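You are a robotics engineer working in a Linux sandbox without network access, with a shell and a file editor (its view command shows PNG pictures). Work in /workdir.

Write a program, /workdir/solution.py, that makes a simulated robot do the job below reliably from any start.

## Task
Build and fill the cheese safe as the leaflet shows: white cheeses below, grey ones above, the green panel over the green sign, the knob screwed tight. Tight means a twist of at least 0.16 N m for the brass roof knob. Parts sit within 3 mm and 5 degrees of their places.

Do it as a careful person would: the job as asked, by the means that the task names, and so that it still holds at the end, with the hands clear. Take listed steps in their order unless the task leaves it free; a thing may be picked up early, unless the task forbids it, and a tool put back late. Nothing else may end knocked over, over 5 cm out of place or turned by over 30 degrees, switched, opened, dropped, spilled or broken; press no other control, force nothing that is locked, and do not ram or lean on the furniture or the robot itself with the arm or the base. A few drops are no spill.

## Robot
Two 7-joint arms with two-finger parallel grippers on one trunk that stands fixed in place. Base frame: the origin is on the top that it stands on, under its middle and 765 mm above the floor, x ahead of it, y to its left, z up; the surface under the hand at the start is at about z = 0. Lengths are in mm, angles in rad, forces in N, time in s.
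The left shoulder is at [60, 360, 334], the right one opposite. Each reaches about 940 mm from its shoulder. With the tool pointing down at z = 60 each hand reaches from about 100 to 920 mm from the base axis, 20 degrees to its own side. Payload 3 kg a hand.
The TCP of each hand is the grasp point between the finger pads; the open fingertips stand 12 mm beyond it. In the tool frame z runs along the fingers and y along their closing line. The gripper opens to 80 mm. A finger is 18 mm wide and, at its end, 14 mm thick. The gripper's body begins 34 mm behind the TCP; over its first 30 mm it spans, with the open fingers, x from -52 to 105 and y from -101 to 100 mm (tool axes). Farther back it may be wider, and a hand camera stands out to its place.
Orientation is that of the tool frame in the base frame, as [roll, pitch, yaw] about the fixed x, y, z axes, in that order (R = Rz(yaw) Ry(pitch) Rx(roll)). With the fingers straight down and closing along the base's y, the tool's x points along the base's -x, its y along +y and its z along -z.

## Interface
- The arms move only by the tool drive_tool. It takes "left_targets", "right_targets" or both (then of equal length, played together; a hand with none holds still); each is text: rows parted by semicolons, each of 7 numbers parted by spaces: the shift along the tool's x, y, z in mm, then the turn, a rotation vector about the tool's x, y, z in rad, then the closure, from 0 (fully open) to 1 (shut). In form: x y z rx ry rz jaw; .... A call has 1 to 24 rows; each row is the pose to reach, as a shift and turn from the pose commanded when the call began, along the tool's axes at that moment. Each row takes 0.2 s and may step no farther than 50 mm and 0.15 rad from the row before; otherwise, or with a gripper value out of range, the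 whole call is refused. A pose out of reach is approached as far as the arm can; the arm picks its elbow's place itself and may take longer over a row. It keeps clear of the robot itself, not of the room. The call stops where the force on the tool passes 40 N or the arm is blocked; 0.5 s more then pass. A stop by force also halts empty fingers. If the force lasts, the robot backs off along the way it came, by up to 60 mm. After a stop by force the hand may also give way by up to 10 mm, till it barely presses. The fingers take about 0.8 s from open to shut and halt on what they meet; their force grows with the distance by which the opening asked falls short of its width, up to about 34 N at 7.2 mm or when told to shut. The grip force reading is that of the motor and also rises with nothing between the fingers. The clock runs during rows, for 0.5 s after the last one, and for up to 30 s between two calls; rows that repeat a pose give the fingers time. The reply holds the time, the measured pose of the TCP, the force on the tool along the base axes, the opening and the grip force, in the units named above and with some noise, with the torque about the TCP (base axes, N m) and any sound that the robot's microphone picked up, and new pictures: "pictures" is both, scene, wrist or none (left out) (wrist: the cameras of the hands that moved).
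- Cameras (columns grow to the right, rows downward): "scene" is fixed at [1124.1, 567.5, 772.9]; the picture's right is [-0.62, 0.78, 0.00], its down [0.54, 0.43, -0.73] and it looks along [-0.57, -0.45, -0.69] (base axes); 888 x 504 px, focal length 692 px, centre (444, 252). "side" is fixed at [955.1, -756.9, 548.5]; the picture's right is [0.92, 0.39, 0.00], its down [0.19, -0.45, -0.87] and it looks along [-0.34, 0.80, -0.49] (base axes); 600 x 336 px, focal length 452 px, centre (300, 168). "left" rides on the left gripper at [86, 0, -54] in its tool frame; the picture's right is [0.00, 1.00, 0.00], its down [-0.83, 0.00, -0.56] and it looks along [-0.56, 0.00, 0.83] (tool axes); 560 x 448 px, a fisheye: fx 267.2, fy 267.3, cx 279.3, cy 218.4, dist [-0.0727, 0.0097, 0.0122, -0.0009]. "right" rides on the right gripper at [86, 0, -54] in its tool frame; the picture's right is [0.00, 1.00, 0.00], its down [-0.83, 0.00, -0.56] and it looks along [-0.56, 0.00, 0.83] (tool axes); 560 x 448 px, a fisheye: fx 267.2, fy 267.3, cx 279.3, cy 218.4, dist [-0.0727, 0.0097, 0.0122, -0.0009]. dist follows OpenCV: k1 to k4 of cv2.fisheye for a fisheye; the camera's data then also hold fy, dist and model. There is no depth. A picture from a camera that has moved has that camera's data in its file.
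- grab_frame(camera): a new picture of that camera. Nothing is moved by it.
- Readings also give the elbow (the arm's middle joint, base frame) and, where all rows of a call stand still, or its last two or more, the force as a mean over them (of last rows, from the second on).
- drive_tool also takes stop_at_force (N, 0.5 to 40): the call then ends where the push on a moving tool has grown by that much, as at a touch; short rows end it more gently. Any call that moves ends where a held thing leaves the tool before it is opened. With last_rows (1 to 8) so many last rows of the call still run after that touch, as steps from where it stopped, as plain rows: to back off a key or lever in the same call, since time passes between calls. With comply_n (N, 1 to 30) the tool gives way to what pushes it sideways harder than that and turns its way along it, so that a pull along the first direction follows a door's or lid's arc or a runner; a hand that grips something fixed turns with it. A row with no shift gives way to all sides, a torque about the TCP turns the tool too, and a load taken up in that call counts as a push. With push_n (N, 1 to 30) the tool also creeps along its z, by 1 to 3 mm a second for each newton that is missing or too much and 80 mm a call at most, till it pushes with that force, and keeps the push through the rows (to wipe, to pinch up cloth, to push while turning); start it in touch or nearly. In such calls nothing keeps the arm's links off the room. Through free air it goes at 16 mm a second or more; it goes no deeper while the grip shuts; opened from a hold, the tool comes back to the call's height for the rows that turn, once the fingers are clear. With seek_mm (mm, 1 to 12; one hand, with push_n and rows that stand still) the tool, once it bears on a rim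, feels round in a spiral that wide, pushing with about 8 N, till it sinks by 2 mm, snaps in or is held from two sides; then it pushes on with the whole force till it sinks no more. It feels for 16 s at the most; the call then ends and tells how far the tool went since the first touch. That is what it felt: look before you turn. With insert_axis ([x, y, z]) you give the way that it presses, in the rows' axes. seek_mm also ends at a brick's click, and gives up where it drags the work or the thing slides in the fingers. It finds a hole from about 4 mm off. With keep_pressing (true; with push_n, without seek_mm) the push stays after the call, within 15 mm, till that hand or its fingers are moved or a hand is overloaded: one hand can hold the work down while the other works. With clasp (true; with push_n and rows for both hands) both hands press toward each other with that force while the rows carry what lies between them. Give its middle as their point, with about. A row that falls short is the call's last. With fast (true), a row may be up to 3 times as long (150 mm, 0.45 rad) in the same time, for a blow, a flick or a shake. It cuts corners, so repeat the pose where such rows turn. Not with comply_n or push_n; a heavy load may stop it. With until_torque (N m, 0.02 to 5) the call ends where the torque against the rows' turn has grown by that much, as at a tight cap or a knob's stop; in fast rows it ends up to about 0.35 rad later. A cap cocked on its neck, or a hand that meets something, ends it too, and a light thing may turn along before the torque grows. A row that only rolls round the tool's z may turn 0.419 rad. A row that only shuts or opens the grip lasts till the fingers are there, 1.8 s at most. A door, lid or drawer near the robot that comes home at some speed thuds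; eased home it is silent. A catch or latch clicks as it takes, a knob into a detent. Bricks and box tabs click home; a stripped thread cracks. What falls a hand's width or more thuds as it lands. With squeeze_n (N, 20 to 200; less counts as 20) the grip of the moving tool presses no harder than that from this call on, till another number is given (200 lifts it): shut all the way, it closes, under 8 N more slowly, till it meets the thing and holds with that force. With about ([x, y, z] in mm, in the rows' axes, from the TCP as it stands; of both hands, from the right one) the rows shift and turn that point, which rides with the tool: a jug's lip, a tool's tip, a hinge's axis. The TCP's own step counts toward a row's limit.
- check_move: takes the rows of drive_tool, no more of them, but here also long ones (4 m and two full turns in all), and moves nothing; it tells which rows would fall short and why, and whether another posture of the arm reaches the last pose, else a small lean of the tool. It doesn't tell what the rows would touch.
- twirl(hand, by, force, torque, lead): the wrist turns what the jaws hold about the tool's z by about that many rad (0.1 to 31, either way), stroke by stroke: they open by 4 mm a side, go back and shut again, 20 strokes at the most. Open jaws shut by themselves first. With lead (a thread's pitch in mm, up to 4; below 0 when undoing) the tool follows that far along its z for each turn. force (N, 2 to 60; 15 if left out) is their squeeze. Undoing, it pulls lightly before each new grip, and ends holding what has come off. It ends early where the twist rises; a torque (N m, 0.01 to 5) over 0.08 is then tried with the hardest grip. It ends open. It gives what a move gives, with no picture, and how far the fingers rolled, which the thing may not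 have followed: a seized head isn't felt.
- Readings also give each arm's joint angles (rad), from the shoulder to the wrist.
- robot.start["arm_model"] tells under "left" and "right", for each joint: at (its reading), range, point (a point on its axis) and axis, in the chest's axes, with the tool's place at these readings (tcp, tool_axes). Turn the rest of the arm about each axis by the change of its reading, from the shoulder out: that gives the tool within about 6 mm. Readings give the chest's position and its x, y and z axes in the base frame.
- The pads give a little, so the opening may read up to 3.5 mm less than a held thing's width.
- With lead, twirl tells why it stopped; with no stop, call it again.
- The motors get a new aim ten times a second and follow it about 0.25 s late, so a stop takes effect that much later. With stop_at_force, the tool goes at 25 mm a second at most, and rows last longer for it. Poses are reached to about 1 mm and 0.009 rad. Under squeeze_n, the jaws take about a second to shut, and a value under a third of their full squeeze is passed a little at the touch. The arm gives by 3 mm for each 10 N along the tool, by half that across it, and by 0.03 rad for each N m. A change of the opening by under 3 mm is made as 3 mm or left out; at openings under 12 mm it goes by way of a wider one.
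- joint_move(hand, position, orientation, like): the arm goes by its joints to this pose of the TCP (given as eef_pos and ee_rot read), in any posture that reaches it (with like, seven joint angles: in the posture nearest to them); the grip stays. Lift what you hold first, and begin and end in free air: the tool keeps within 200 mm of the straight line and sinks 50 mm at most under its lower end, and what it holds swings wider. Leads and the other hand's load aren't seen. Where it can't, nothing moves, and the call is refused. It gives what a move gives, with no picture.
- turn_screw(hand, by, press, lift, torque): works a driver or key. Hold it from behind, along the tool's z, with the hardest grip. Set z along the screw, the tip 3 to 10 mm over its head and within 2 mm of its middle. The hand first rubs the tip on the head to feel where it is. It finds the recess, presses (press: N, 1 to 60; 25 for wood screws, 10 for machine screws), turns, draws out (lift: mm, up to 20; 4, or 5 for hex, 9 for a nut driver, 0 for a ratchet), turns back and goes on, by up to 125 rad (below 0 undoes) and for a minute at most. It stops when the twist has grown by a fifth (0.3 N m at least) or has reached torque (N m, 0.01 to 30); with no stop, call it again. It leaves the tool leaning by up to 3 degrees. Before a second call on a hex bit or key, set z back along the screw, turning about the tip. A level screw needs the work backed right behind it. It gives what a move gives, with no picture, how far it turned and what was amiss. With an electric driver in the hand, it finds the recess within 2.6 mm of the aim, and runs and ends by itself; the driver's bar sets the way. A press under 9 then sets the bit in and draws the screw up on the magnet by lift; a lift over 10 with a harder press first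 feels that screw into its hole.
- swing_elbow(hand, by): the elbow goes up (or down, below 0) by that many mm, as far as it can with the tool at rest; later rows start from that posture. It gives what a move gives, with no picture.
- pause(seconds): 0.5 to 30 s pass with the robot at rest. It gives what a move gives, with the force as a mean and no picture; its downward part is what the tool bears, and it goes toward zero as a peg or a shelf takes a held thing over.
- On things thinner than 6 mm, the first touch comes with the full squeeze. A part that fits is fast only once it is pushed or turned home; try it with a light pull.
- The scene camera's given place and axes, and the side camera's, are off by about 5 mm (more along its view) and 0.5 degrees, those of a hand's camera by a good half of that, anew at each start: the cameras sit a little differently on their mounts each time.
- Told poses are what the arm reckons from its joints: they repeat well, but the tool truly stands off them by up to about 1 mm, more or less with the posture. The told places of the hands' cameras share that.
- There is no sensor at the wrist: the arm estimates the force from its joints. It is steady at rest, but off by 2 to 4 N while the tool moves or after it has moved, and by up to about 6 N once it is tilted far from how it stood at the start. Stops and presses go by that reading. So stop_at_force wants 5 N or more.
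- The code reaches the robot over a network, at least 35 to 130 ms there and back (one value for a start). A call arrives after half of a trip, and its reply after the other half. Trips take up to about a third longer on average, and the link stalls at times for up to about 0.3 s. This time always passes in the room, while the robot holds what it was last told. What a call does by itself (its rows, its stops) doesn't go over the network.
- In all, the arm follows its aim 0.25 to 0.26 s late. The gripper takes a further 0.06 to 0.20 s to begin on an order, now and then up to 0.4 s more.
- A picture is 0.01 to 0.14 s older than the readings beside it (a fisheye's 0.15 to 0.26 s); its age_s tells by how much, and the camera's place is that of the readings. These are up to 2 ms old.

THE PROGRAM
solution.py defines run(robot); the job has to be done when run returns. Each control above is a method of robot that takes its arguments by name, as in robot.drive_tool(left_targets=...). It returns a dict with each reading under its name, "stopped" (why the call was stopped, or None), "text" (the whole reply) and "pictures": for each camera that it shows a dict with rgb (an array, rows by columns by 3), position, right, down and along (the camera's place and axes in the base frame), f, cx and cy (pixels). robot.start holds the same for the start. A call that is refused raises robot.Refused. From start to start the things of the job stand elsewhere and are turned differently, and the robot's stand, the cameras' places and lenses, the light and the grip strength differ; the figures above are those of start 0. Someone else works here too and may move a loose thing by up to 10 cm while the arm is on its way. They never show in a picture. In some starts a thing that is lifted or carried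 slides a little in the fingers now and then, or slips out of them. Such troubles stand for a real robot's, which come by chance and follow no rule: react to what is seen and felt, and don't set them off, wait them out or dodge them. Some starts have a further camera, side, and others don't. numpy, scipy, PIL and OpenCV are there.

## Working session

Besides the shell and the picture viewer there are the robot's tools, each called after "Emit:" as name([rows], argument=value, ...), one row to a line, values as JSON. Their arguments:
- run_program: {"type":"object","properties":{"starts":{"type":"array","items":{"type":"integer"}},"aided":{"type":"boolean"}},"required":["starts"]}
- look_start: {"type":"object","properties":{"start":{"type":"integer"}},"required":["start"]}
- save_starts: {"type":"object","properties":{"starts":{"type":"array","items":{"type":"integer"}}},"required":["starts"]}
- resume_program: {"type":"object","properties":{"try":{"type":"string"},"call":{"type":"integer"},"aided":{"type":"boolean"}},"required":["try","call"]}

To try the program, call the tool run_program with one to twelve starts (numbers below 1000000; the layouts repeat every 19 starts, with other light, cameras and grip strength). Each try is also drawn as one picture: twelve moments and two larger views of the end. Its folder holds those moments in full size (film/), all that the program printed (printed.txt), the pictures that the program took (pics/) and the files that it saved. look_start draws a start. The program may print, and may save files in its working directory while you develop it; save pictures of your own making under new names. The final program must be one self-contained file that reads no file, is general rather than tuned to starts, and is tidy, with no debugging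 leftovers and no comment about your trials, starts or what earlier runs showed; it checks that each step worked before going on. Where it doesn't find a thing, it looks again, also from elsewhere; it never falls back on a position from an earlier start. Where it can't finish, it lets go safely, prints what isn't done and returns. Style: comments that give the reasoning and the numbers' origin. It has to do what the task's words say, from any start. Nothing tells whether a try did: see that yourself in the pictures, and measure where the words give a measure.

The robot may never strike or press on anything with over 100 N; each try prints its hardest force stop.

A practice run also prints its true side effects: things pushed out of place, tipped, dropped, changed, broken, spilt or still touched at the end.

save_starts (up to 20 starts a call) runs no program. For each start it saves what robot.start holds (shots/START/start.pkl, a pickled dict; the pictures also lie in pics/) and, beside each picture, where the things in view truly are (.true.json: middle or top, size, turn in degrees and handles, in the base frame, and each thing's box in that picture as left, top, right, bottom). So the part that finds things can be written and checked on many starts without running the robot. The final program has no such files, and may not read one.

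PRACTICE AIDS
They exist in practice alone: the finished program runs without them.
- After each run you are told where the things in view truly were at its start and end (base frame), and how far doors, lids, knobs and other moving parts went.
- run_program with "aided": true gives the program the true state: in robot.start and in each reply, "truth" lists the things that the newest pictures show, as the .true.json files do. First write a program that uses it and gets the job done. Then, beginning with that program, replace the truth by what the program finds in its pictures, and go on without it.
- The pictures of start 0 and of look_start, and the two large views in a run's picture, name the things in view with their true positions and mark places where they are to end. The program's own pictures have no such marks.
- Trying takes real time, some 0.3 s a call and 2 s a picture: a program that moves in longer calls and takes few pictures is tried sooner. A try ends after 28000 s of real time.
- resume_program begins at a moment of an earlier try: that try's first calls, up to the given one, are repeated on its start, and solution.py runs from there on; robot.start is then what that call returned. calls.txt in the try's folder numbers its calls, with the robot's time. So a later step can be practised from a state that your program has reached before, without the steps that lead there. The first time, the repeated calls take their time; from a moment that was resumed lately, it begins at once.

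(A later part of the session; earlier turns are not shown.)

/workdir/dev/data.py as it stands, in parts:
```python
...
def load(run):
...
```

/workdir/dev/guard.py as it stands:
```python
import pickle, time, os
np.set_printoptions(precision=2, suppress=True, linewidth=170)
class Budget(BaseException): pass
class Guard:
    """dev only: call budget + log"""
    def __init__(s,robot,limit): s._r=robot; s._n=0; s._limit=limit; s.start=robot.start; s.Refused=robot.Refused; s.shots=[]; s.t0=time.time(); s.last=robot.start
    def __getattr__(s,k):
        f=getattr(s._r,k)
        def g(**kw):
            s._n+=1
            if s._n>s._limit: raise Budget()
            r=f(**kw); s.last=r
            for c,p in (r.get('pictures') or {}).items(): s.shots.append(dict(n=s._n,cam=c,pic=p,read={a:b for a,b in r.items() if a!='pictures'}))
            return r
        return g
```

```bash
cd /workdir; grep -n "" runs/024_start37/printed.txt | sed 's/  */ /g' | cut -c1-220 | sed -n 1,110p
```

```text
1:=== take_stock call 0 t 0 real 0
2: elbow 0.43 -> 0.25 in 1.2 s [-0.6 -0.4 -0.3] [-0.1 -0. 0.1] aim [ 0.1 -0.5 0.6] [-0.1 -0.2 0.2] None [-0.1 0.4 0.7 2.1 -0.3 0.7 -2.3]
3: elbow 0.46 -> 0.24 in 1.3 s [0.1 0. 0.1] [ 0. -0. -0.1] aim [ 0. -0.4 -0.5] [-0.1 0.1 -0.1] None [ 0.3 0.5 0.4 1.9 -0.3 0.8 -2.3]
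4: calib [np.float64(0.85), np.float64(0.83), np.float64(0.77), np.float64(0.84), np.float64(0.78), np.float64(0.76)]
5: found rack [566.6 347.2 0. ] yaw -1.3 tilt 0.0 0.98
6: tried [0.72 0.71 0.71 0.7 0.78 0.68 0.72 0.71]
7: found roof [ 395.2 -326.1 6.2] yaw 39.7 tilt 3.4 1.16
8: found shelf [ 632.2 -337. 8. ] yaw -0.6 tilt 0.0 1.22
9: found dish [ 674.7 -197.6 8. ] yaw 88.6 tilt 0.0 1.14
10: found knob [ 572. -195.7 8. ] yaw 11.6 tilt 0.0 1.18
11: found cheese [524.4 248.3 8. ] yaw -0.0 tilt 0.0 1.46
12: found cheese [684.6 244.4 8. ] yaw -0.0 tilt 0.0 1.45
13: found cheese [270.4 340.4 0. ] yaw -0.0 tilt 0.0 1.25
14: found cheese [604.3 246.1 8. ] yaw -0.1 tilt 0.0 1.19
15: found tray [ 553.1 -263.1 0. ] yaw 178.8 tilt 0.0 1.24
16:=== advance dish call 32 t 62 real 136
17:plan dish for seat right [ 674.7 -197.6 8. ] yaw 88.6 tilt 0.0 hand 6.5] yaw -1.4 tilt 0.0 open 28 cost 0.4
18: look 0.60 [ 0.1 -0. -0. ] [ 0. 0. -0.]
19: look 0.54 [ 0. -0.1 -0. ] [0. 0. 0.3]
20: between 0.47 [-0.1 -0.2 -0. ] [ 0.6 -0.5 -1.2]
21: grip 12.0 27.1 [-0.4 0.2 1.8]
22: held 0.54 [-0.4 -0.4 0. ] [-0.1 -0.1 -0.1] 
23: held 0.53 [-0.1 -0.1 0. ] [ 0.1 -0.1 0. ] 
24: safe 0.72 [-0.2 -0.1 0.1] [-0. 0.1 0. ]
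25: held 0.48 [0.8 0. 1.5] [-0.3 0.3 0.2] SLID 0.50
26: safe 0.69 [-0.1 -0.1 -0. ] [ 0. -0. 0.]
27: settled [-0.1 0.2 7.5] [-0.1 -0. -0.2]
28: stop: stopped in row 7 (right hand): the force on the tool changed by as much as was asked; the commanded pose now lies on the row's line, as far along as t short [-0. -0.3 2.3] [0.1 0.2 0.1] F [-1.1 -0.5 2.5] T [-0.
29: down: h -1.5 [-1.1 -0.5 2.5]
30: safe 0.80 [-0.1 0.1 -0. ] [ 0. -0. 0.1]
31: check 0.62 free 0.59 [-0.1 0.5 -0.8] [-1.1 1. -0. ]
32:=== advance white cheese call 52 t 118 real 198
33:plan white cheese for seat left [684.6 244.4 8. ] yaw -0.0 tilt 0.0 hand 5] yaw -45.0 tilt 30.0 open 56 cost 6.4
34: elbow 0.44 -> 0.11 in 1.4 s [0. 0.9 0.2] [-0.1 0.1 0.1] aim [-0.7 -1.3 0.5] [-0.1 -0.1 -0.1] None [ 0.2 0.8 0.1 1.4 -0.3 1.5 -0.4]
35: look 0.92 [-0.5 -0.1 -0. ] [-0. 0. 0.]
36: look 0.90 [ 0. 0.1 -0. ] [-0. 0. 0.]
37: between 0.87 [ 0.1 -0.2 -0. ] [-0. 0.2 -0. ]
38: grip 38.7 16.5 [-0.6 -2. 2.6]
39: held 0.77 [-0.4 -0.4 -0. ] [ 0. -0. 0.] 
40: held 0.85 [ 0.1 -0. 0. ] [ 0. -0. -0.] 
41: safe 0.78 [0.5 0.1 0.2] [-0.1 0. -0.1]
42: settled [ 0. -0.5 7.3] [ 0.1 -0.2 -0.4]
43: down: h -0.2 [ 0.2 -1.5 0.5]
44: safe 0.77 [-0.3 -0. 0.1] [-0. -0. 0.1]
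45: check 0.88 free 0.88 [-0.1 -0.1 -0.3] [-0.3 -1.2 0. ]
46:=== advance white cheese call 72 t 161 real 247
47:plan white cheese for seat left [524.4 248.3 8. ] yaw -0.0 tilt 0.0 hand ] yaw -120.0 tilt 45.0 open 56 cost 6.7
48: look 0.92 [-0.6 -0.4 -0. ] [ 0. -0. 0.]
49: look 0.91 [-0.2 -0. -0. ] [0. 0. 0.]
50: between 0.74 [-0.2 0.1 -0. ] [ 0.4 -0. 0. ]
51: grip 38.6 16.1 [-1.2 0.3 -0.1]
52: held 0.80 [-1.1 -0.3 -0. ] [ 0. -0. 0.] 
53: elbow 0.91 -> 0.91 in 0.9 s [0. 0.1 0. ] [-0.1 -0.1 -0. ] aim [-1.3 -0.7 1. ] [-0.1 -0. -0.1] None [-0.7 0.9 1. 2.2 -2.8 0. -1.4]
54: held 0.73 [ 0. -0.1 -0. ] [-0. 0. 0.] 
55: safe 0.79 [0.2 1. 0.2] [-0.1 -0.1 -0.1]
56: stop: stopped in row 3 (left hand): the arm was blocked (forearm on something outside); the commanded pose is now the measured one short [-6. -4.6 31. ] [ 0. -0.3 -0.1] F [ 0.8 -0.6 0.4] T [0.37, 0.2, -0.16] 
57:white cheese: the left hand met something; looking again.
58:=== take_stock call 87 t 196 real 290
59:white cheese: the left arm is at the end of its reach; looking again.
60:=== take_stock call 89 t 202 real 299
61:white cheese: the left arm is at the end of its reach; looking again.
62:=== take_stock call 90 t 203 real 300
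63:white cheese: the left arm is at the end of its reach; looking again.
64:=== take_stock call 91 t 203 real 301
65:white cheese: the left arm is at the end of its reach; looking again.
66:=== take_stock call 92 t 205 real 303
67:white cheese: the left arm is at the end of its reach; looking again.
68:=== take_stock call 93 t 206 real 304
69:white cheese: the left arm is at the end of its reach; looking again.
70:=== take_stock call 94 t 207 real 305
71:white cheese: the left arm is at the end of its reach; looking again.
72:=== take_stock call 95 t 208 real 306
73:white cheese: the left arm is at the end of its reach; looking again.
74:=== take_stock call 96 t 208 real 307
75:white cheese: the left arm is at the end of its reach; looking again.
76: aside white cheese [698. 152. 0.] yaw 0.0 tilt 0.0
77:While clearing up: the left arm is at the end of its reach.
78:While clearing up: the left arm is at the end of its reach.
79: 
80:done 2/16 real 315 ['the left hand met something@87', 'the left arm is at the end of its reach@89', 'the left arm is at the end of its reach@90', 'the left arm is at the end of its reach@91', 'the left arm is at the e
```

```bash
cd /workdir; ls runs/024_start37 runs/024_start37/film; cat src/c_sight.py src/d_search.py
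```

```text
runs/024_start37:
calls.txt
film
film.png
pics
printed.txt
shots.pkl
solution.py

runs/024_start37/film:
00_0s.png
01_11s.png
02_29s.png
03_40s.png
04_59s.png
05_91s.png
06_109s.png
07_125s.png
08_151s.png
09_169s.png
10_202s.png
11_214s.png
# ---------------------------------------------------------------- pictures

class View:
    """One picture with its camera's pose and what stood in the way when it was taken."""

    def __init__(self, picture, name, pose):
        self.name, self.pose = name, pose
        self.focus = np.array([picture["f"], picture.get("fy", picture["f"])])
        self.centre = np.array([picture["cx"], picture["cy"]])
        self.dist = picture["dist"] if picture.get("model") == "fisheye" else None
        self.rgb = np.asarray(picture["rgb"], np.float32)
        # Brightness and two colour differences: wood on wood differs in any of them.
        mix = np.array([[0.3, 0.55, 0.15], [0.6, -0.6, 0.0], [0.2, 0.2, -0.4]], np.float32)
        self.image = cv2.GaussianBlur(self.rgb @ mix.T, (0, 0), 0.6)
        self.blockers, self.edgels = [], None

    @property
    def eye(self):
        return self.pose[:3, 3]

    def project(self, points):
        """Pixels of base-frame points, and which of them lie in the picture."""
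        c = (points - self.eye) @ self.pose[:3, :3]
        r = np.hypot(c[..., 0], c[..., 1]) + 1e-9
        angle = np.arctan2(r, c[..., 2])
        if self.dist is None:
            out = np.tan(np.minimum(angle, 1.4))
        else:
            out = angle * np.polyval(list(self.dist[::-1]) + [1.0], angle * angle)
        uv = self.centre + self.focus * c[..., :2] * (out / r)[..., None]
        size = np.array(self.rgb.shape[1::-1])
        # The fisheye's picture is a disc that ends a little beyond 1.08 rad.
        return uv, (angle < 1.06) & (uv > 5).all(-1) & (uv < size - 6).all(-1)

    def rays(self, uv):
        """Base-frame directions of pixels."""
        flat = (uv - self.centre) / self.focus
        out = np.linalg.norm(flat, axis=-1, keepdims=True) + 1e-9
        angle = np.arctan(out)
        if self.dist is not None:
            for _ in range(10):
                angle = out / np.polyval(list(self.dist[::-1]) + [1.0], np.minimum(angle * angle, 2))
        return np.concatenate([np.sin(angle) * flat / out, np.cos(angle)], -1) @ self.pose[:3, :3].T

    def sample(self, image, uv):
        uv = uv.astype(np.float32)
        flat = uv.reshape(len(uv), -1, 2)
        out = cv2.remap(image, flat, None, cv2.INTER_CUBIC, borderMode=cv2.BORDER_REPLICATE)
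        return out.reshape(uv.shape[:-1] + image.shape[2:])

    def clear(self, points, things=(), own=None):
        """Which points no hand and none of the things hides.

        Other things are taken a little too large, so that their outlines are not mistaken
        for the point's edge; the point's own thing too small, so that its skin counts as seen.
        """
        free = np.ones(len(points), bool)
        if not len(points):
            return free
        middle = points.mean(0)
        spread = np.linalg.norm(points - middle, axis=1).max()
        bodies = [(solids, T, 2.0) for solids, T in self.blockers]
        bodies += [(t.shape.solids, t.pose, -0.25 if t is own else 0.3) for t in things]
        for solids, T, grow in bodies:
            back = inv(T)
            local, eye, mid = carry(back, points), carry(back, self.eye), carry(back, middle)
            line = eye - mid
            for solid in solids:
                share = np.clip((solid.middle - mid) @ line / (line @ line), 0, 1)
                miss = np.linalg.norm(mid + share * line - solid.middle)
                if miss < solid.radius + spread + 3:
                    free &= ~solid.blocks(local, eye, grow)
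        return free


class Trace:
    """The edges that a picture shows near those of one thing, point by point."""

    def __init__(self, view, thing, things, reach):
        self.view, self.thing = view, thing
        shape, eye = thing.shape, carry(inv(thing.pose), view.eye)
        local, tangents, weight = shape.edges_from(eye)
        points = carry(thing.pose, local)
        uv, keep = view.project(points)
        keep[keep] = view.clear(points[keep], things, thing)
        # An edge seen along one of its own faces only doubles the outline before it.
        keep[keep] = shape.distance(local[keep] + 15 * unit(eye - local[keep])) > 0.4
        step = view.project(points + tangents @ thing.pose[:3, :3].T * 0.5)[0] - uv
        # An edge counts by its length in the picture: 3 px make a full measurement.
        length = np.linalg.norm(step, axis=1) * 2 * shape.gap
        keep &= length > 0.7
        self.local, self.uv = local[keep], uv[keep]
        self.weight = weight[keep] * np.minimum(length[keep] / 3, 1)
        along = unit(step[keep])
        self.normal = along[:, ::-1] * [1, -1]
        if not keep.any():
            return
        self.offsets = np.arange(-reach, reach + 0.1, 0.5)
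        wide = np.array([-1, 0, 1]) * np.clip(length[keep] / 3, 0.6, 2.5)[:, None]
        grid = (self.uv[:, None, None] + self.offsets[None, :, None, None] * self.normal[:, None, None]
                + wide[:, None, :, None] * along[:, None, None])
        profile = view.sample(view.image, grid).mean(2)
        slope = np.linalg.norm(profile[:, 2:] - profile[:, :-2], axis=2)
        before, here, after = slope[:, :-2], slope[:, 1:-1], slope[:, 2:]
        peak = (here > before) & (here >= after)
        self.places = self.offsets[2:-2] + 0.25 * (before - after) / np.minimum(
            before - 2 * here + after, -1e-6) * peak
        # Grain and noise make about 3 grey levels a pixel, true edges 6 and more. The halo
        # beside a sharpened edge is told from it by being much the weaker of the two.
        strongest = cv2.dilate(here, np.ones((1, 11), np.uint8))
        self.strength = peak * here ** 2 / (here ** 2 + 5.0 ** 2) * (here / (strongest + 1e-6)) ** 1.5

    def pull(self, sigma):
        """For each point: the way to its edge in px, the trust in it, and the point itself."""
        points = carry(self.thing.pose, self.local)
        uv = self.view.project(points)[0]
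        way = self.places - ((uv - self.uv) * self.normal).sum(1)[:, None]
        like = self.strength * np.exp(-0.5 * (way / sigma) ** 2)
        total = like.sum(1)
        return (like * way).sum(1) / (total + 1e-9), total, points, uv

    def gradient(self, points, uv):
        """Pixels across the edge for each mm that a point moves along the base's axes."""
        moved = self.view.project(points[None] + np.eye(3)[:, None] * 0.1)[0]
        return ((moved - uv) * self.normal).sum(2).T / 0.1


def support(views, thing, things):
    """The share of a thing's visible edges that the pictures confirm, and their amount."""
    found = amount = 0.0
    for view in views:
        trace = Trace(view, thing, things, 4)
        if len(trace.local):
            found += trace.pull(0.9)[1].clip(0, 1) @ trace.weight
            amount += trace.weight.sum()
    return found / (amount + 3), amount


def fit(views, slack, things, sigmas=(3, 2, 1.2, 0.8), mounts=None, riders=()):
    """Move things till their edges lie on the pictures' edges.

    slack: {thing: how far it may be off, in mm and rad along its hinge's six axes}.
    riders: things that keep their seats on the first of these. mounts: {camera name: its
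    mount's error}, which is then fitted too. Every edge point is drawn to the picture's
    edges within sigma pixels; sigma shrinks from round to round, so that a rough pose ends
    on the nearest true edges.
    """
    names = sorted(mounts or ())
    items = list(slack) + names
    block = {item: slice(6 * k, 6 * k + 6) for k, item in enumerate(items)}
    stiff = 1 / np.concatenate(list(slack.values()) + [MOUNT_LEEWAY] * len(names)) ** 2
    moved = np.zeros(6 * len(items))

    def columns(T, points, gradient):
        return np.c_[gradient @ T[:3, :3], np.cross(points - T[:3, 3], gradient) @ T[:3, :3]]

    for sigma in sigmas:
        traces = [Trace(v, t, things, np.ceil(2.5 * sigma + 2)) for v in views for t in [*slack, *riders]]
        traces = [t for t in traces if len(t.local)]
        for _ in range(4):
            normal, right = np.diag(stiff), -stiff * moved
            for trace in traces:
                view, thing = trace.view, trace.thing if trace.thing in slack else items[0]
                way, total, points, uv = trace.pull(sigma)
                gradient = trace.gradient(points, uv)
                rows = np.zeros((len(way), len(moved)))
                rows[:, block[thing]] = columns(thing.pose @ thing.hinge, points, gradient)
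                if view.name in block:
                    rows[:, block[view.name]] = -columns(view.pose, points, gradient)
                # Neighbouring points err alike, so each counts as less sure than it is.
                weight = trace.weight * total / (total + 0.15) / max(sigma, 1.0) ** 2
                normal += rows.T @ (rows * weight[:, None])
                right += rows.T @ (way * weight)
            step = np.linalg.solve(normal, right)
            moved += step
            for thing in slack:
                s = step[block[thing]]
                thing.pose = thing.pose @ thing.hinge @ shift(*s[:3]) @ turn(*s[3:]) @ inv(thing.hinge)
            for rider in riders:
                rider.pose = items[0].pose @ rider.seat
            for name in names:
                change = shift(*step[block[name]][:3]) @ turn(*step[block[name]][3:])
                mounts[name] = mounts[name] @ change
                for view in views:
                    if view.name == name:
                        view.pose = view.pose @ change


# ---------------------------------------------------------------- finding things

def edgels(view):
    """The picture's thin edges: where their rays meet a plane 1 mm under the camera, which
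    way they would run if they were level (the same at every height), and how clear they are."""
    if view.edgels is None:
        dx, dy = (cv2.Scharr(view.image, cv2.CV_32F, *d) / 32 for d in ((1, 0), (0, 1)))
        xx, xy, yy = (cv2.GaussianBlur((a * b).sum(2), (0, 0), 0.7) for a, b in ((dx, dx), (dx, dy), (dy, dy)))
        across = np.arctan2(2 * xy, xx - yy) / 2
        normal = np.stack([np.cos(across), np.sin(across)], -1)
        size = np.sqrt(np.hypot(xx - yy, 2 * xy))
        uv = np.stack(np.meshgrid(*map(np.arange, size.shape[::-1])), -1).astype(np.float32)
        ridge = (size > 2.5) & (size >= view.sample(size, uv + normal)) & (size >= view.sample(size, uv - normal))
        uv, along, size = uv[ridge], normal[ridge][:, ::-1] * [1, -1], size[ridge]
        first, second = view.rays(uv), view.rays(uv + along)
        down = np.maximum(first[:, 2], second[:, 2]) < -0.3
        first, second = (r[down, :2] / -r[down, 2:] for r in (first, second))
        way = np.arctan2(*(second - first).T[::-1])
        view.edgels = first, way, size[down] ** 2 / (size[down] ** 2 + 5.0 ** 2)
    return view.edgels


class Chart:
    """Maps of a piece of the table, one for each height and edge direction, from all views."""

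    CELL, WAYS = 2.0, 12

    def __init__(self, views, low, high, things=()):
        self.views, self.things, self.low = views, things, np.array(low, float)
        self.size = tuple(((np.array(high) - low) / self.CELL).astype(int)[::-1])
        self.levels = {}

    def level(self, z):
        if z not in self.levels:
            rows, columns = self.size
            total, weight = np.zeros((self.WAYS,) + self.size, np.float32), np.full(self.size, 0.05, np.float32)
            xs, ys = (self.low[k] + (np.arange(n // 5) + 0.5) * n / (n // 5) * self.CELL
                      for k, n in enumerate((columns, rows)))
            spots = at_height(np.stack(np.meshgrid(xs, ys), -1).reshape(-1, 2), z)
            for view in self.views:
                seen = view.project(spots)[1]
                seen[seen] = view.clear(spots[seen], self.things)
                if not seen.any() or view.eye[2] < z + 30:
                    continue
                # A near and steep view shows more than a far and flat one.
                far = np.linalg.norm(spots - view.eye, axis=1)
                worth = seen * np.minimum(1, 350 / far) ** 2 * ((view.eye[2] - z) / far) ** 2
                worth = cv2.resize(worth.reshape(len(ys), len(xs)).astype(np.float32), (columns, rows))
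                total += worth * self.edge_maps(view, z)
                weight += worth
            self.levels[z] = total / weight
        return self.levels[z]

    def edge_maps(self, view, z):
        flat, way, strength = edgels(view)
        column, row = np.round((view.eye[:2] + flat * (view.eye[2] - z) - self.low) / self.CELL).astype(int).T
        keep = (row >= 0) & (row < self.size[0]) & (column >= 0) & (column < self.size[1])
        maps = np.zeros((self.WAYS,) + self.size, np.float32)
        place = way[keep] / np.pi * self.WAYS
        for step in (-1, 0, 1):
            share = np.exp(-0.5 * ((np.round(place) + step - place) / 0.8) ** 2)
            np.maximum.at(maps, ((np.round(place).astype(int) + step) % self.WAYS, row[keep], column[keep]),
                          (share * strength[keep]).astype(np.float32))
        for plane in maps:
            plane[:] = cv2.GaussianBlur(cv2.dilate(plane, np.ones((3, 3), np.uint8)), (0, 0), 0.8)
            # Where there are edges everywhere, as on gauze or print, one more says little.
            plane -= 0.7 * cv2.blur(plane, (13, 13))
        return maps

    def candidates(self, shape, rest, floor, count):
        """The best poses (score, pose) of a shape that lies in the pose rest on this floor."""
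        points, ways, weights = level_edges(shape, rest)
        turns = sum(np.allclose((rest @ T @ inv(rest))[:3, 2], UP, atol=1e-6) for T in shape.twins)
        radius = np.linalg.norm(points[:, :2], axis=1).max()
        yaws = np.arange(0, 2 * np.pi / turns, min(5 / radius, 0.2)) if turns < 12 else [0.0]
        pad = int(radius / self.CELL) + 2
        heights = (np.round((points[:, 2] + floor) / 3) * 3).astype(int)
        maps = {z: np.pad(self.level(z), ((0, 0), (pad, pad), (pad, pad))) for z in set(heights)}
        rows, columns = self.size
        best, best_yaw = np.full(self.size, -1, np.float32), np.zeros(self.size)
        for yaw in yaws:
            cells = np.round(carry(turn(z=yaw), points)[:, :2] / self.CELL).astype(int) + pad
            planes = np.round((ways + yaw) / np.pi * self.WAYS).astype(int) % self.WAYS
            score = np.zeros(self.size, np.float32)
            for (u, v), z, plane, weight in zip(cells, heights, planes, weights):
                cv2.scaleAdd(maps[z][plane, v:v + rows, u:u + columns], weight, score, score)
            best_yaw[score > best] = yaw
            best = np.maximum(best, score)
        row, column = np.nonzero(best == cv2.dilate(best, np.ones((9, 9), np.uint8)))
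        order = np.argsort(-best[row, column])[:count]
        return [(best[r, c], shift(*(self.low + self.CELL * np.array([c, r])), floor) @ turn(z=best_yaw[r, c]) @ rest)
                for r, c in zip(row[order], column[order])]


def level_edges(shape, rest):
    """Up to 120 points on the level edges that show from most sides above."""
    local, tangents, weights = shape.edges_from(carry(inv(rest), 1000 * UP))
    points, tangents = carry(rest, local), tangents @ rest[:3, :3].T
    seen = np.zeros(len(points))
    for eye in carry(inv(rest), at_height(polygon(200, 6, phase=0.3), 500)):
        seen += ~np.any([solid.blocks(local, eye, -0.25) for solid in shape.solids], 0)
    keep = np.nonzero((seen >= 5) & (np.abs(tangents[:, 2]) < 0.05))[0]
    keep = keep[np.unique(np.linspace(0, len(keep) - 1, 120).astype(int))]
    return points[keep], np.arctan2(tangents[keep, 1], tangents[keep, 0]), weights[keep] / weights[keep].sum()


def best_views(views, thing, things, count=4):
    """The views that show most of a thing."""
    amounts = np.array([Trace(view, thing, things, 1).weight.sum() for view in views])
    return [views[k] for k in np.argsort(-amounts)[:count] if amounts[k] > 0.2 * amounts.max()]


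def colour(views, thing, spots, things):
    """The logarithm of red, green and blue at these spots of a thing: the middle one of all."""
    points, found = carry(thing.pose, spots), []
    for view in views:
        uv, seen = view.project(points)
        seen &= view.clear(points, things, thing)
        if seen.sum() > 2:
            found.append(np.log(view.sample(view.rgb, uv[seen]).clip(4)))
    return np.median(np.vstack(found), 0) if found else np.full(3, np.nan)
```

View /workdir/runs/024_start37/film.png

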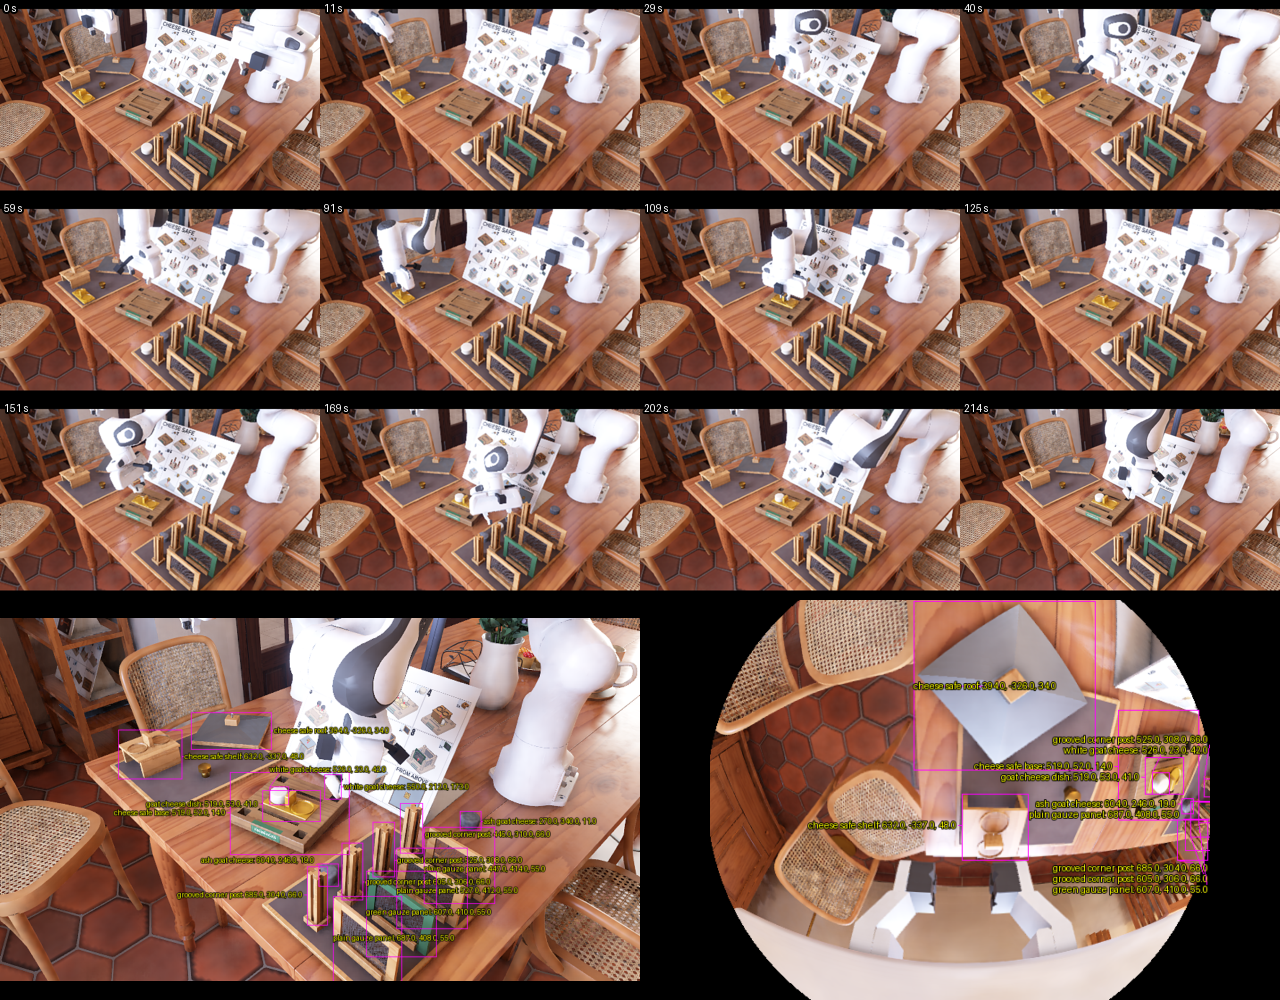

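```bash
cd /workdir; cat > tmp/t.py <<'E'
exec(open('/workdir/dev/off.py').read())
for run in ('024_start37','024_start36'):
    D=pickle.load(open(f'/workdir/runs/{run}/shots.pkl','rb'))
    print(run)
    if run.endswith('37'):
        m=D['start']['arm_model']['left']; print({k:np.round(v,3).tolist() for k,v in m.items()})
    for s in D['shots']:
        if s['cam']=='left' and s['n']>30:
            r=s['read']; print(s['n'],np.round(r['left_eef_pos']),np.round(r['left_ee_rot'],2),np.round(r['left_joint angles'],2),np.round(r['left_elbow']))
E
python tmp/t.py | cut -c1-1500; sed -n 72,92p runs/024_start37/calls.txt | cut -c1-200
```

```text
024_start37
72 161.2 s drive_tool
73 165.7 s drive_tool
74 166.6 s drive_tool
75 168.9 s drive_tool
76 171.3 s drive_tool
77 173.2 s drive_tool
78 175.2 s drive_tool
79 176.6 s drive_tool
80 177.5 s drive_tool
81 179.5 s drive_tool
82 181.7 s drive_tool
83 187.6 s drive_tool
84 191.3 s drive_tool
85 192.2 s swing_elbow
86 193.6 s drive_tool
87 195.7 s drive_tool
88 198.3 s drive_tool
89 201.6 s drive_tool
90 202.7 s drive_tool
91 203.4 s drive_tool
92 204.6 s drive_toolTraceback (most recent call last):
  File "/workdir/tmp/t.py", line 6, in <module>
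    m=D['start']['arm_model']['left']; print({k:np.round(v,3).tolist() for k,v in m.items()})
                                                ~~~~~~~~^^^^^
    return _wrapfunc(a, 'round', decimals=decimals, out=out)
    return _wrapit(obj, method, *args, **kwds)
    result = getattr(arr, method)(*args, **kwds)
numpy._core._exceptions._UFuncOutputCastingError: Cannot cast ufunc 'multiply' output from dtype('float64') to dtype('bool') with casting rule 'same_kind'
```

```bash
cd /workdir; cat > tmp/t.py <<'E'
exec(open('/workdir/dev/off.py').read())
for run in ('024_start37','024_start36'):
    D=pickle.load(open(f'/workdir/runs/{run}/shots.pkl','rb'))
    print(run)
    if run.endswith('37'):
      for nm in ('left','right'):
        m=D['start']['arm_model'][nm]
        for k,v in m.items(): print(k,np.round(np.array(v,float),3).tolist())
    for s in D['shots']:
        if s['cam']=='left' and s['n']>50:
            r=s['read']; print(s['n'],np.round(r['left_eef_pos']),np.round(r['left_ee_rot'],2),np.round(r['left_joint angles'],2),np.round(r['left_elbow']))
E
python tmp/t.py | cut -c1-400; grep -n "" runs/024_start36/printed.txt | sed 's/  */ /g' | cut -c1-200 | sed -n 30,120p
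```

```text
024_start37
at [-0.282, -0.348, 0.003, 2.464, 0.0, 1.025, -0.279]
range [[-2.862, 2.862], [-1.728, 1.728], [-2.862, 2.862], [0.105, 3.037], [-2.862, 2.862], [-0.576, 3.124], [-3.648, 2.077]]
point [[60.0, 360.0, 0.0], [60.0, 360.0, 0.0], [-43.6, 330.1, 297.1], [31.0, 351.4, 325.2], [387.7, 453.6, 196.6], [387.7, 453.6, 196.6], [472.4, 477.9, 89.7]]
axis [[0.0, 0.0, -1.0], [-0.278, 0.961, 0.0], [0.328, 0.095, -0.94], [-0.275, 0.961, 0.001], [-0.822, -0.236, 0.519], [-0.275, 0.961, 0.001], [-0.001, -0.001, 1.0]]
slides [0.0, 0.0, 0.0, 0.0, 0.0, 0.0, 0.0]
tcp [472.5, 478.0, -10.3]
tool_axes [[-1.0, 0.0, -0.001], [0.0, 1.0, 0.001], [0.001, 0.001, -1.0]]
at [0.353, 0.183, 0.101, 1.897, -0.021, 1.063, 0.462]
range [[-2.862, 2.862], [-1.728, 1.728], [-2.862, 2.862], [0.105, 3.037], [-2.862, 2.862], [-0.576, 3.124], [-3.648, 2.077]]
point [[60.0, -360.0, 0.0], [60.0, -360.0, 0.0], [113.8, -340.2, 310.8], [186.7, -304.5, 295.9], [523.6, -138.4, 181.1], [523.6, -138.4, 181.1], [602.4, -99.2, 74.1]]
axis [[0.0, 0.0, 1.0], [-0.346, 0.938, 0.0], [0.17, 0.063, 0.983], [-0.437, 0.899, 0.018], [0.782, 0.39, -0.486], [-0.446, 0.895, -0.0], [-0.0, -0.0, -1.0]]
slides [0.0, 0.0, 0.0, 0.0, 0.0, 0.0, 0.0]
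tcp [602.4, -99.2, -25.9]
tool_axes [[-1.0, -0.0, 0.0], [-0.0, 1.0, -0.0], [-0.0, -0.0, -1.0]]
56 [684. 243. 109.] [-3.14 -0.52  2.35] [ 0.16  0.82  0.14  1.39 -0.35  1.42 -0.37] [341. 304. 490.]
57 [683. 243.  54.] [-3.14 -0.52  2.35] [ 0.17  0.91  0.13  1.38 -0.36  1.34 -0.35] [354. 300. 463.]
63 [684. 244.  30.] [-3.14 -0.52  2.35] [ 0.17  0.96  0.12  1.35 -0.36  1.32 -0.35] [360. 299. 448.]
65 [685. 244.  55.] [-3.14 -0.52  2.35] [ 0.17  0.92  0.12  1.37 -0.36  1.35 -0.36] [354. 300. 462.]
67 [525.  22.  94.] [ 3.14 -0.52  1.82] [ 0.46  0.67  0.3   1.73 -0.49  1.26 -0.32] [281. 225. 532.]
72 [527.  23.  98.] [ 3.14 -0.52  1.81] [ 0.46  0.66  0.3   1.73 -0.49  1.27 -0.33] [280. 225. 534.]
74 [523. 247. 109.] [-3.14 -0.78  1.04] [ 0.31  0.28  0.12  2.41 -1.25  0.87 -0.62] [215. 300. 615.]
75 [523. 247.  54.] [-3.14 -0.78  1.04] [ 0.33  0.43  0.1   2.35 -1.34  0.84 -0.5 ] [254. 286. 587.]
80 [524. 248.  30.] [-3.14 -0.78  1.04] [ 0.33  0.5   0.09  2.32 -1.39  0.83 -0.45] [270. 281. 572.]
82 [523. 247.  55.] [ 3.14 -0.79  1.05] [ 0.33  0.43  0.09  2.35 -1.35  0.85 -0.49] [253. 286. 587.]
86 [511.  80.  95.] [ 3.14 -0.79 -1.06] [-0.66  0.9   0.98  2.15 -2.82  0.03 -1.44] [320. 475. 495.]
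024_start36
55 [683. 244. 108.] [ 3.14 -0.53  2.36] [ 0.05  0.84  0.29  1.39 -0.46  1.45 -0.31] [347. 322. 486.]
56 [683. 244.  53.] [ 3.14 -0.53  2.36] [ 0.06  0.93  0.27  1.36 -0.47  1.38 -0.29] [359. 319. 458.]
60 [684. 244.  30.] [ 3.14 -0.53  2.36] [ 0.07  0.98  0.26  1.34 -0.48  1.35 -0.29] [365. 317. 444.]
62 [684. 244.  55.] [ 3.14 -0.53  2.36] [ 0.07  0.93  0.26  1.36 -0.47  1.38 -0.3 ] [359. 318. 458.]
65 [541.   2.  92.] [ 3.14 -0.53  1.73] [ 0.49  0.73  0.29  1.63 -0.53  1.3  -0.39] [286. 211. 517.]
71 [542.   0.  99.] [ 3.14 -0.53  1.73] [ 0.5   0.73  0.29  1.62 -0.52  1.31 -0.39] [285. 211. 518.]
73 [444. 308. 202.] [3.14 0.   3.13] [ 0.08 -0.26  0.06  2.74  0.02  0.66  0.11] [ 58. 355. 661.]
74 [444. 309. 147.] [3.14 0.   3.13] [ 0.07 -0.1   0.06  2.77  0.01  0.48  0.12] [109. 351. 657.]
79 [446. 309. 106.] [3.14 0.   3.12] [ 0.07  0.04  0.06  2.76 -0.02  0.34  0.13] [153. 349. 647.]
81 [445. 309. 131.] [3.14 0.   3.12] [ 0.07 -0.05  0.06  2.76  0.    0.43  0.11] [126. 350. 654.]
83 [713. 168. 117.] [ 3.14 -0.    3.14] [ 0.19  0.67  0.11  1.68 -0.1   0.81  0.35] [314. 302. 531.]
88 [713. 168. 143.] [ 3.14  0.   -3.14] [ 0.19  0.62  0.11  1.68 -0.09  0.84  0.34] [304. 304. 544.]
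91 [522. 248. 108.] [ 3.14 -0.79  0.78] [ 0.34  0.24  0.04  2.48 -1.53  0.72 -0.61] [205. 305. 622.]
92 [523. 247.  52.] [ 3.14 -0.79  0.78] [ 0.35  0.4   0.03  2.42 -1.65  0.72 -0.46] [247. 289. 592.]
96 [524. 247.  30.] [ 3.14 -0.79  0.79] [ 0.35  0.47  0.03  2.38 -1.69  0.73 -0.4 ] [263. 282. 578.]
98 [524. 247.  55.] [ 3.14 -0.79  0.78] [ 0.35  0.4   0.03  2.42 -1.64  0.72 -0.46] [245. 289. 593.]
102 [518.  55.  92.] [ 3.14 -0.79 -1.15] [-0.56  0.93  0.93  2.05 -2.78 -0.04 -1.52] [335. 453. 484.]
106 [517.  55.  99.] [-3.14 -0.8  -1.16] [-0.64  0.98  0.95  2.12 -2.45 -0.01 -1.95] [332. 479. 471.]
30: safe 0.77 [ 0.4 -0.3 0. ] [-0.1 0. 0. ]
31: check 0.60 free 0.61 [ 0.7 1. -0.8] [-0.5 0.5 0.1]
32:=== advance white cheese call 50 t 113 real 191
33:plan white cheese for seat left [683.8 243.3 8. ] yaw 0.0 tilt 0.0 hand 5] yaw -45.0 tilt 30.0 open 56 cost 6.2
34: elbow 0.36 -> 0.24 in 1.1 s [-0.2 0.3 0.4] [-0.1 0.1 0.1] aim [-1.1 0.2 -1.2] [ 0.3 0. -0. ] None [ 0. 0.8 0.3 1.4 -0.4 1.5 -0.3]
35: look 0.91 [ 0. -0.2 -0. ] [-0. 0. 0.]
36: look 0.89 [ 0.4 0.2 -0. ] [-0. -0. 0.]
37: between 0.89 [ 0.1 -0.5 -0. ] [ 0. -0. -0.]
38: grip 38.9 17.8 [ 1.6 -1.8 3.8]
39: held 0.86 [-0.7 0.2 0. ] [ 0. -0. 0.] 
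40: elbow 0.32 -> 0.21 in 1.0 s [0.4 0.6 0. ] [ 0. -0. -0.4] aim [-1.1 0.4 -1.8] [ 0.3 0.1 -0.3] None [ 0.5 0.7 0.3 1.6 -0.5 1.3 -0.4]
41: held 0.83 [0. 0. 0.] [ 0. 0. -0.] 
42: safe 0.80 [ 0.8 -0.8 -0.1] [ 0.2 0.2 -0.2]
43: settled [-0.3 0. 6.4] [ 0.2 -0.2 -0.1]
44: down: h -0.1 [ 3.5 -1.4 3.2]
45: safe 0.79 [-0.2 0. 0. ] [-0. 0. 0.]
46: check 0.89 free 0.90 [-0.2 0.2 -0.6] [ 0.3 -0.7 -0. ]
47:=== advance white cheese call 71 t 157 real 240
48:plan post None left [445.5 308.3 8. ] yaw -0.5 tilt 0.0 hand 6. ] yaw -0.5 tilt 0.0 open 38 cost 0.6
49: look 0.88 [-0.3 0.7 -0. ] [-0. 0. -0.3]
50: look 0.87 [0.2 0.1 0. ] [-0. 0. -0.3]
51: between 0.88 [-0.2 -0.2 -0. ] [-0.1 0.5 -0.7]
52: grip 22.0 31.6 [0.1 0.5 0.9]
53: held 0.85 [-0.7 0.3 -0. ] [ 0.1 0.1 -0. ] 
54: aside post [714. 168. 0.] yaw 0.0 tilt 0.0
55: held 0.85 [-0.1 -0. -0. ] [-0. 0.1 0. ] 
56: stop: stopped in row 5 (left hand): the force on the tool changed by as much as was asked; the commanded pose now lies on the row's line, as far along as th short [-0.1 0.1 3.7] [0.3 0.3 0. ] F [ 
57: down: h 0.6 [ 1.4 -1.1 3.3]
58: look 0.84 [-0.2 0.4 0. ] [-0. 0. 0.1]
59:=== advance white cheese call 88 t 203 real 306
60:plan white cheese for seat left [523.6 247.7 8. ] yaw -0.0 tilt 0.0 hand ] yaw -135.0 tilt 45.0 open 56 cost 6.9
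61: look 0.90 [-0.2 -1. -0. ] [-0. 0. 0.]
62: look 0.90 [-0. -0.1 -0. ] [-0. 0. 0.]
63: between 0.84 [-0.3 -0.1 -0. ] [ 0.3 -0.1 0. ]
64: grip 38.5 17.8 [ 1.2 -0.9 -1. ]
65: held 0.82 [-0.8 0.3 0. ] [ 0. 0. -0.] 
66: elbow 0.91 -> 0.91 in 0.9 s [ 0. 0.1 -0.1] [-0. 0.1 0. ] aim [-1.3 0.2 -0.9] [-0.1 -0.2 -0. ] None [-0.6 0.9 0.9 2.1 -2.8 -0.1 -1.5]
67: held 0.77 [-0. -0.1 0. ] [ 0. 0. -0.] 
68: safe 0.77 [-0.7 0.6 0.2] [-0.2 -0.1 -0.2]
69: settled [-0.6 0.2 5.4] [-0.2 -0.3 0.2]
70: down: h 0.4 [-2. -0.2 -0.1]
71: safe 0.76 [ 0.5 -0.2 -0.2] [-0. 0. -0.1]
72: check 0.91 free 0.92 [-0.4 0.6 -0.9] [-0.4 0.4 -0. ]
73:=== advance shelf call 106 t 244 real 354
74:plan shelf for seat right [ 607.2 -305.7 8. ] yaw 0.4 tilt 0.0 hand 9.5] yaw 90.4 tilt 0.0 open 28 cost 0.4
75:shelf: the left arm is at the end of its reach; looking again.
76:=== take_stock call 107 t 248 real 356
77:shelf: the left arm is at the end of its reach; looking again.
78:=== take_stock call 108 t 249 real 357
79:shelf: the left arm is at the end of its reach; looking again.
80:=== take_stock call 109 t 250 real 358
81:shelf: the left arm is at the end of its reach; looking again.
82:=== take_stock call 110 t 250 real 358
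83:shelf: the left arm is at the end of its reach; looking again.
84:=== take_stock call 111 t 252 real 359
85:shelf: the left arm is at the end of its reach; looking again.
86:=== take_stock call 112 t 252 real 359
87:shelf: the left arm is at the end of its reach; looking again.
88:=== take_stock call 113 t 253 real 360
89:shelf: the left arm is at the end of its reach; looking again.
90:=== take_stock call 114 t 254 real 361
91:shelf: the left arm is at the end of its reach; looking again.
92:=== take_stock call 115 t 256 real 362
93:shelf: the left arm is at the end of its reach; looking again.
94:While clearing up: the left arm is at the end of its reach.
95: 
96:done 3/16 real 363 ['the left arm is at the end of its reach@107', 'the left arm is at the end of its reach@108', 'the left arm is at the end of its reach@109', 'the left arm is at the end of its r
```

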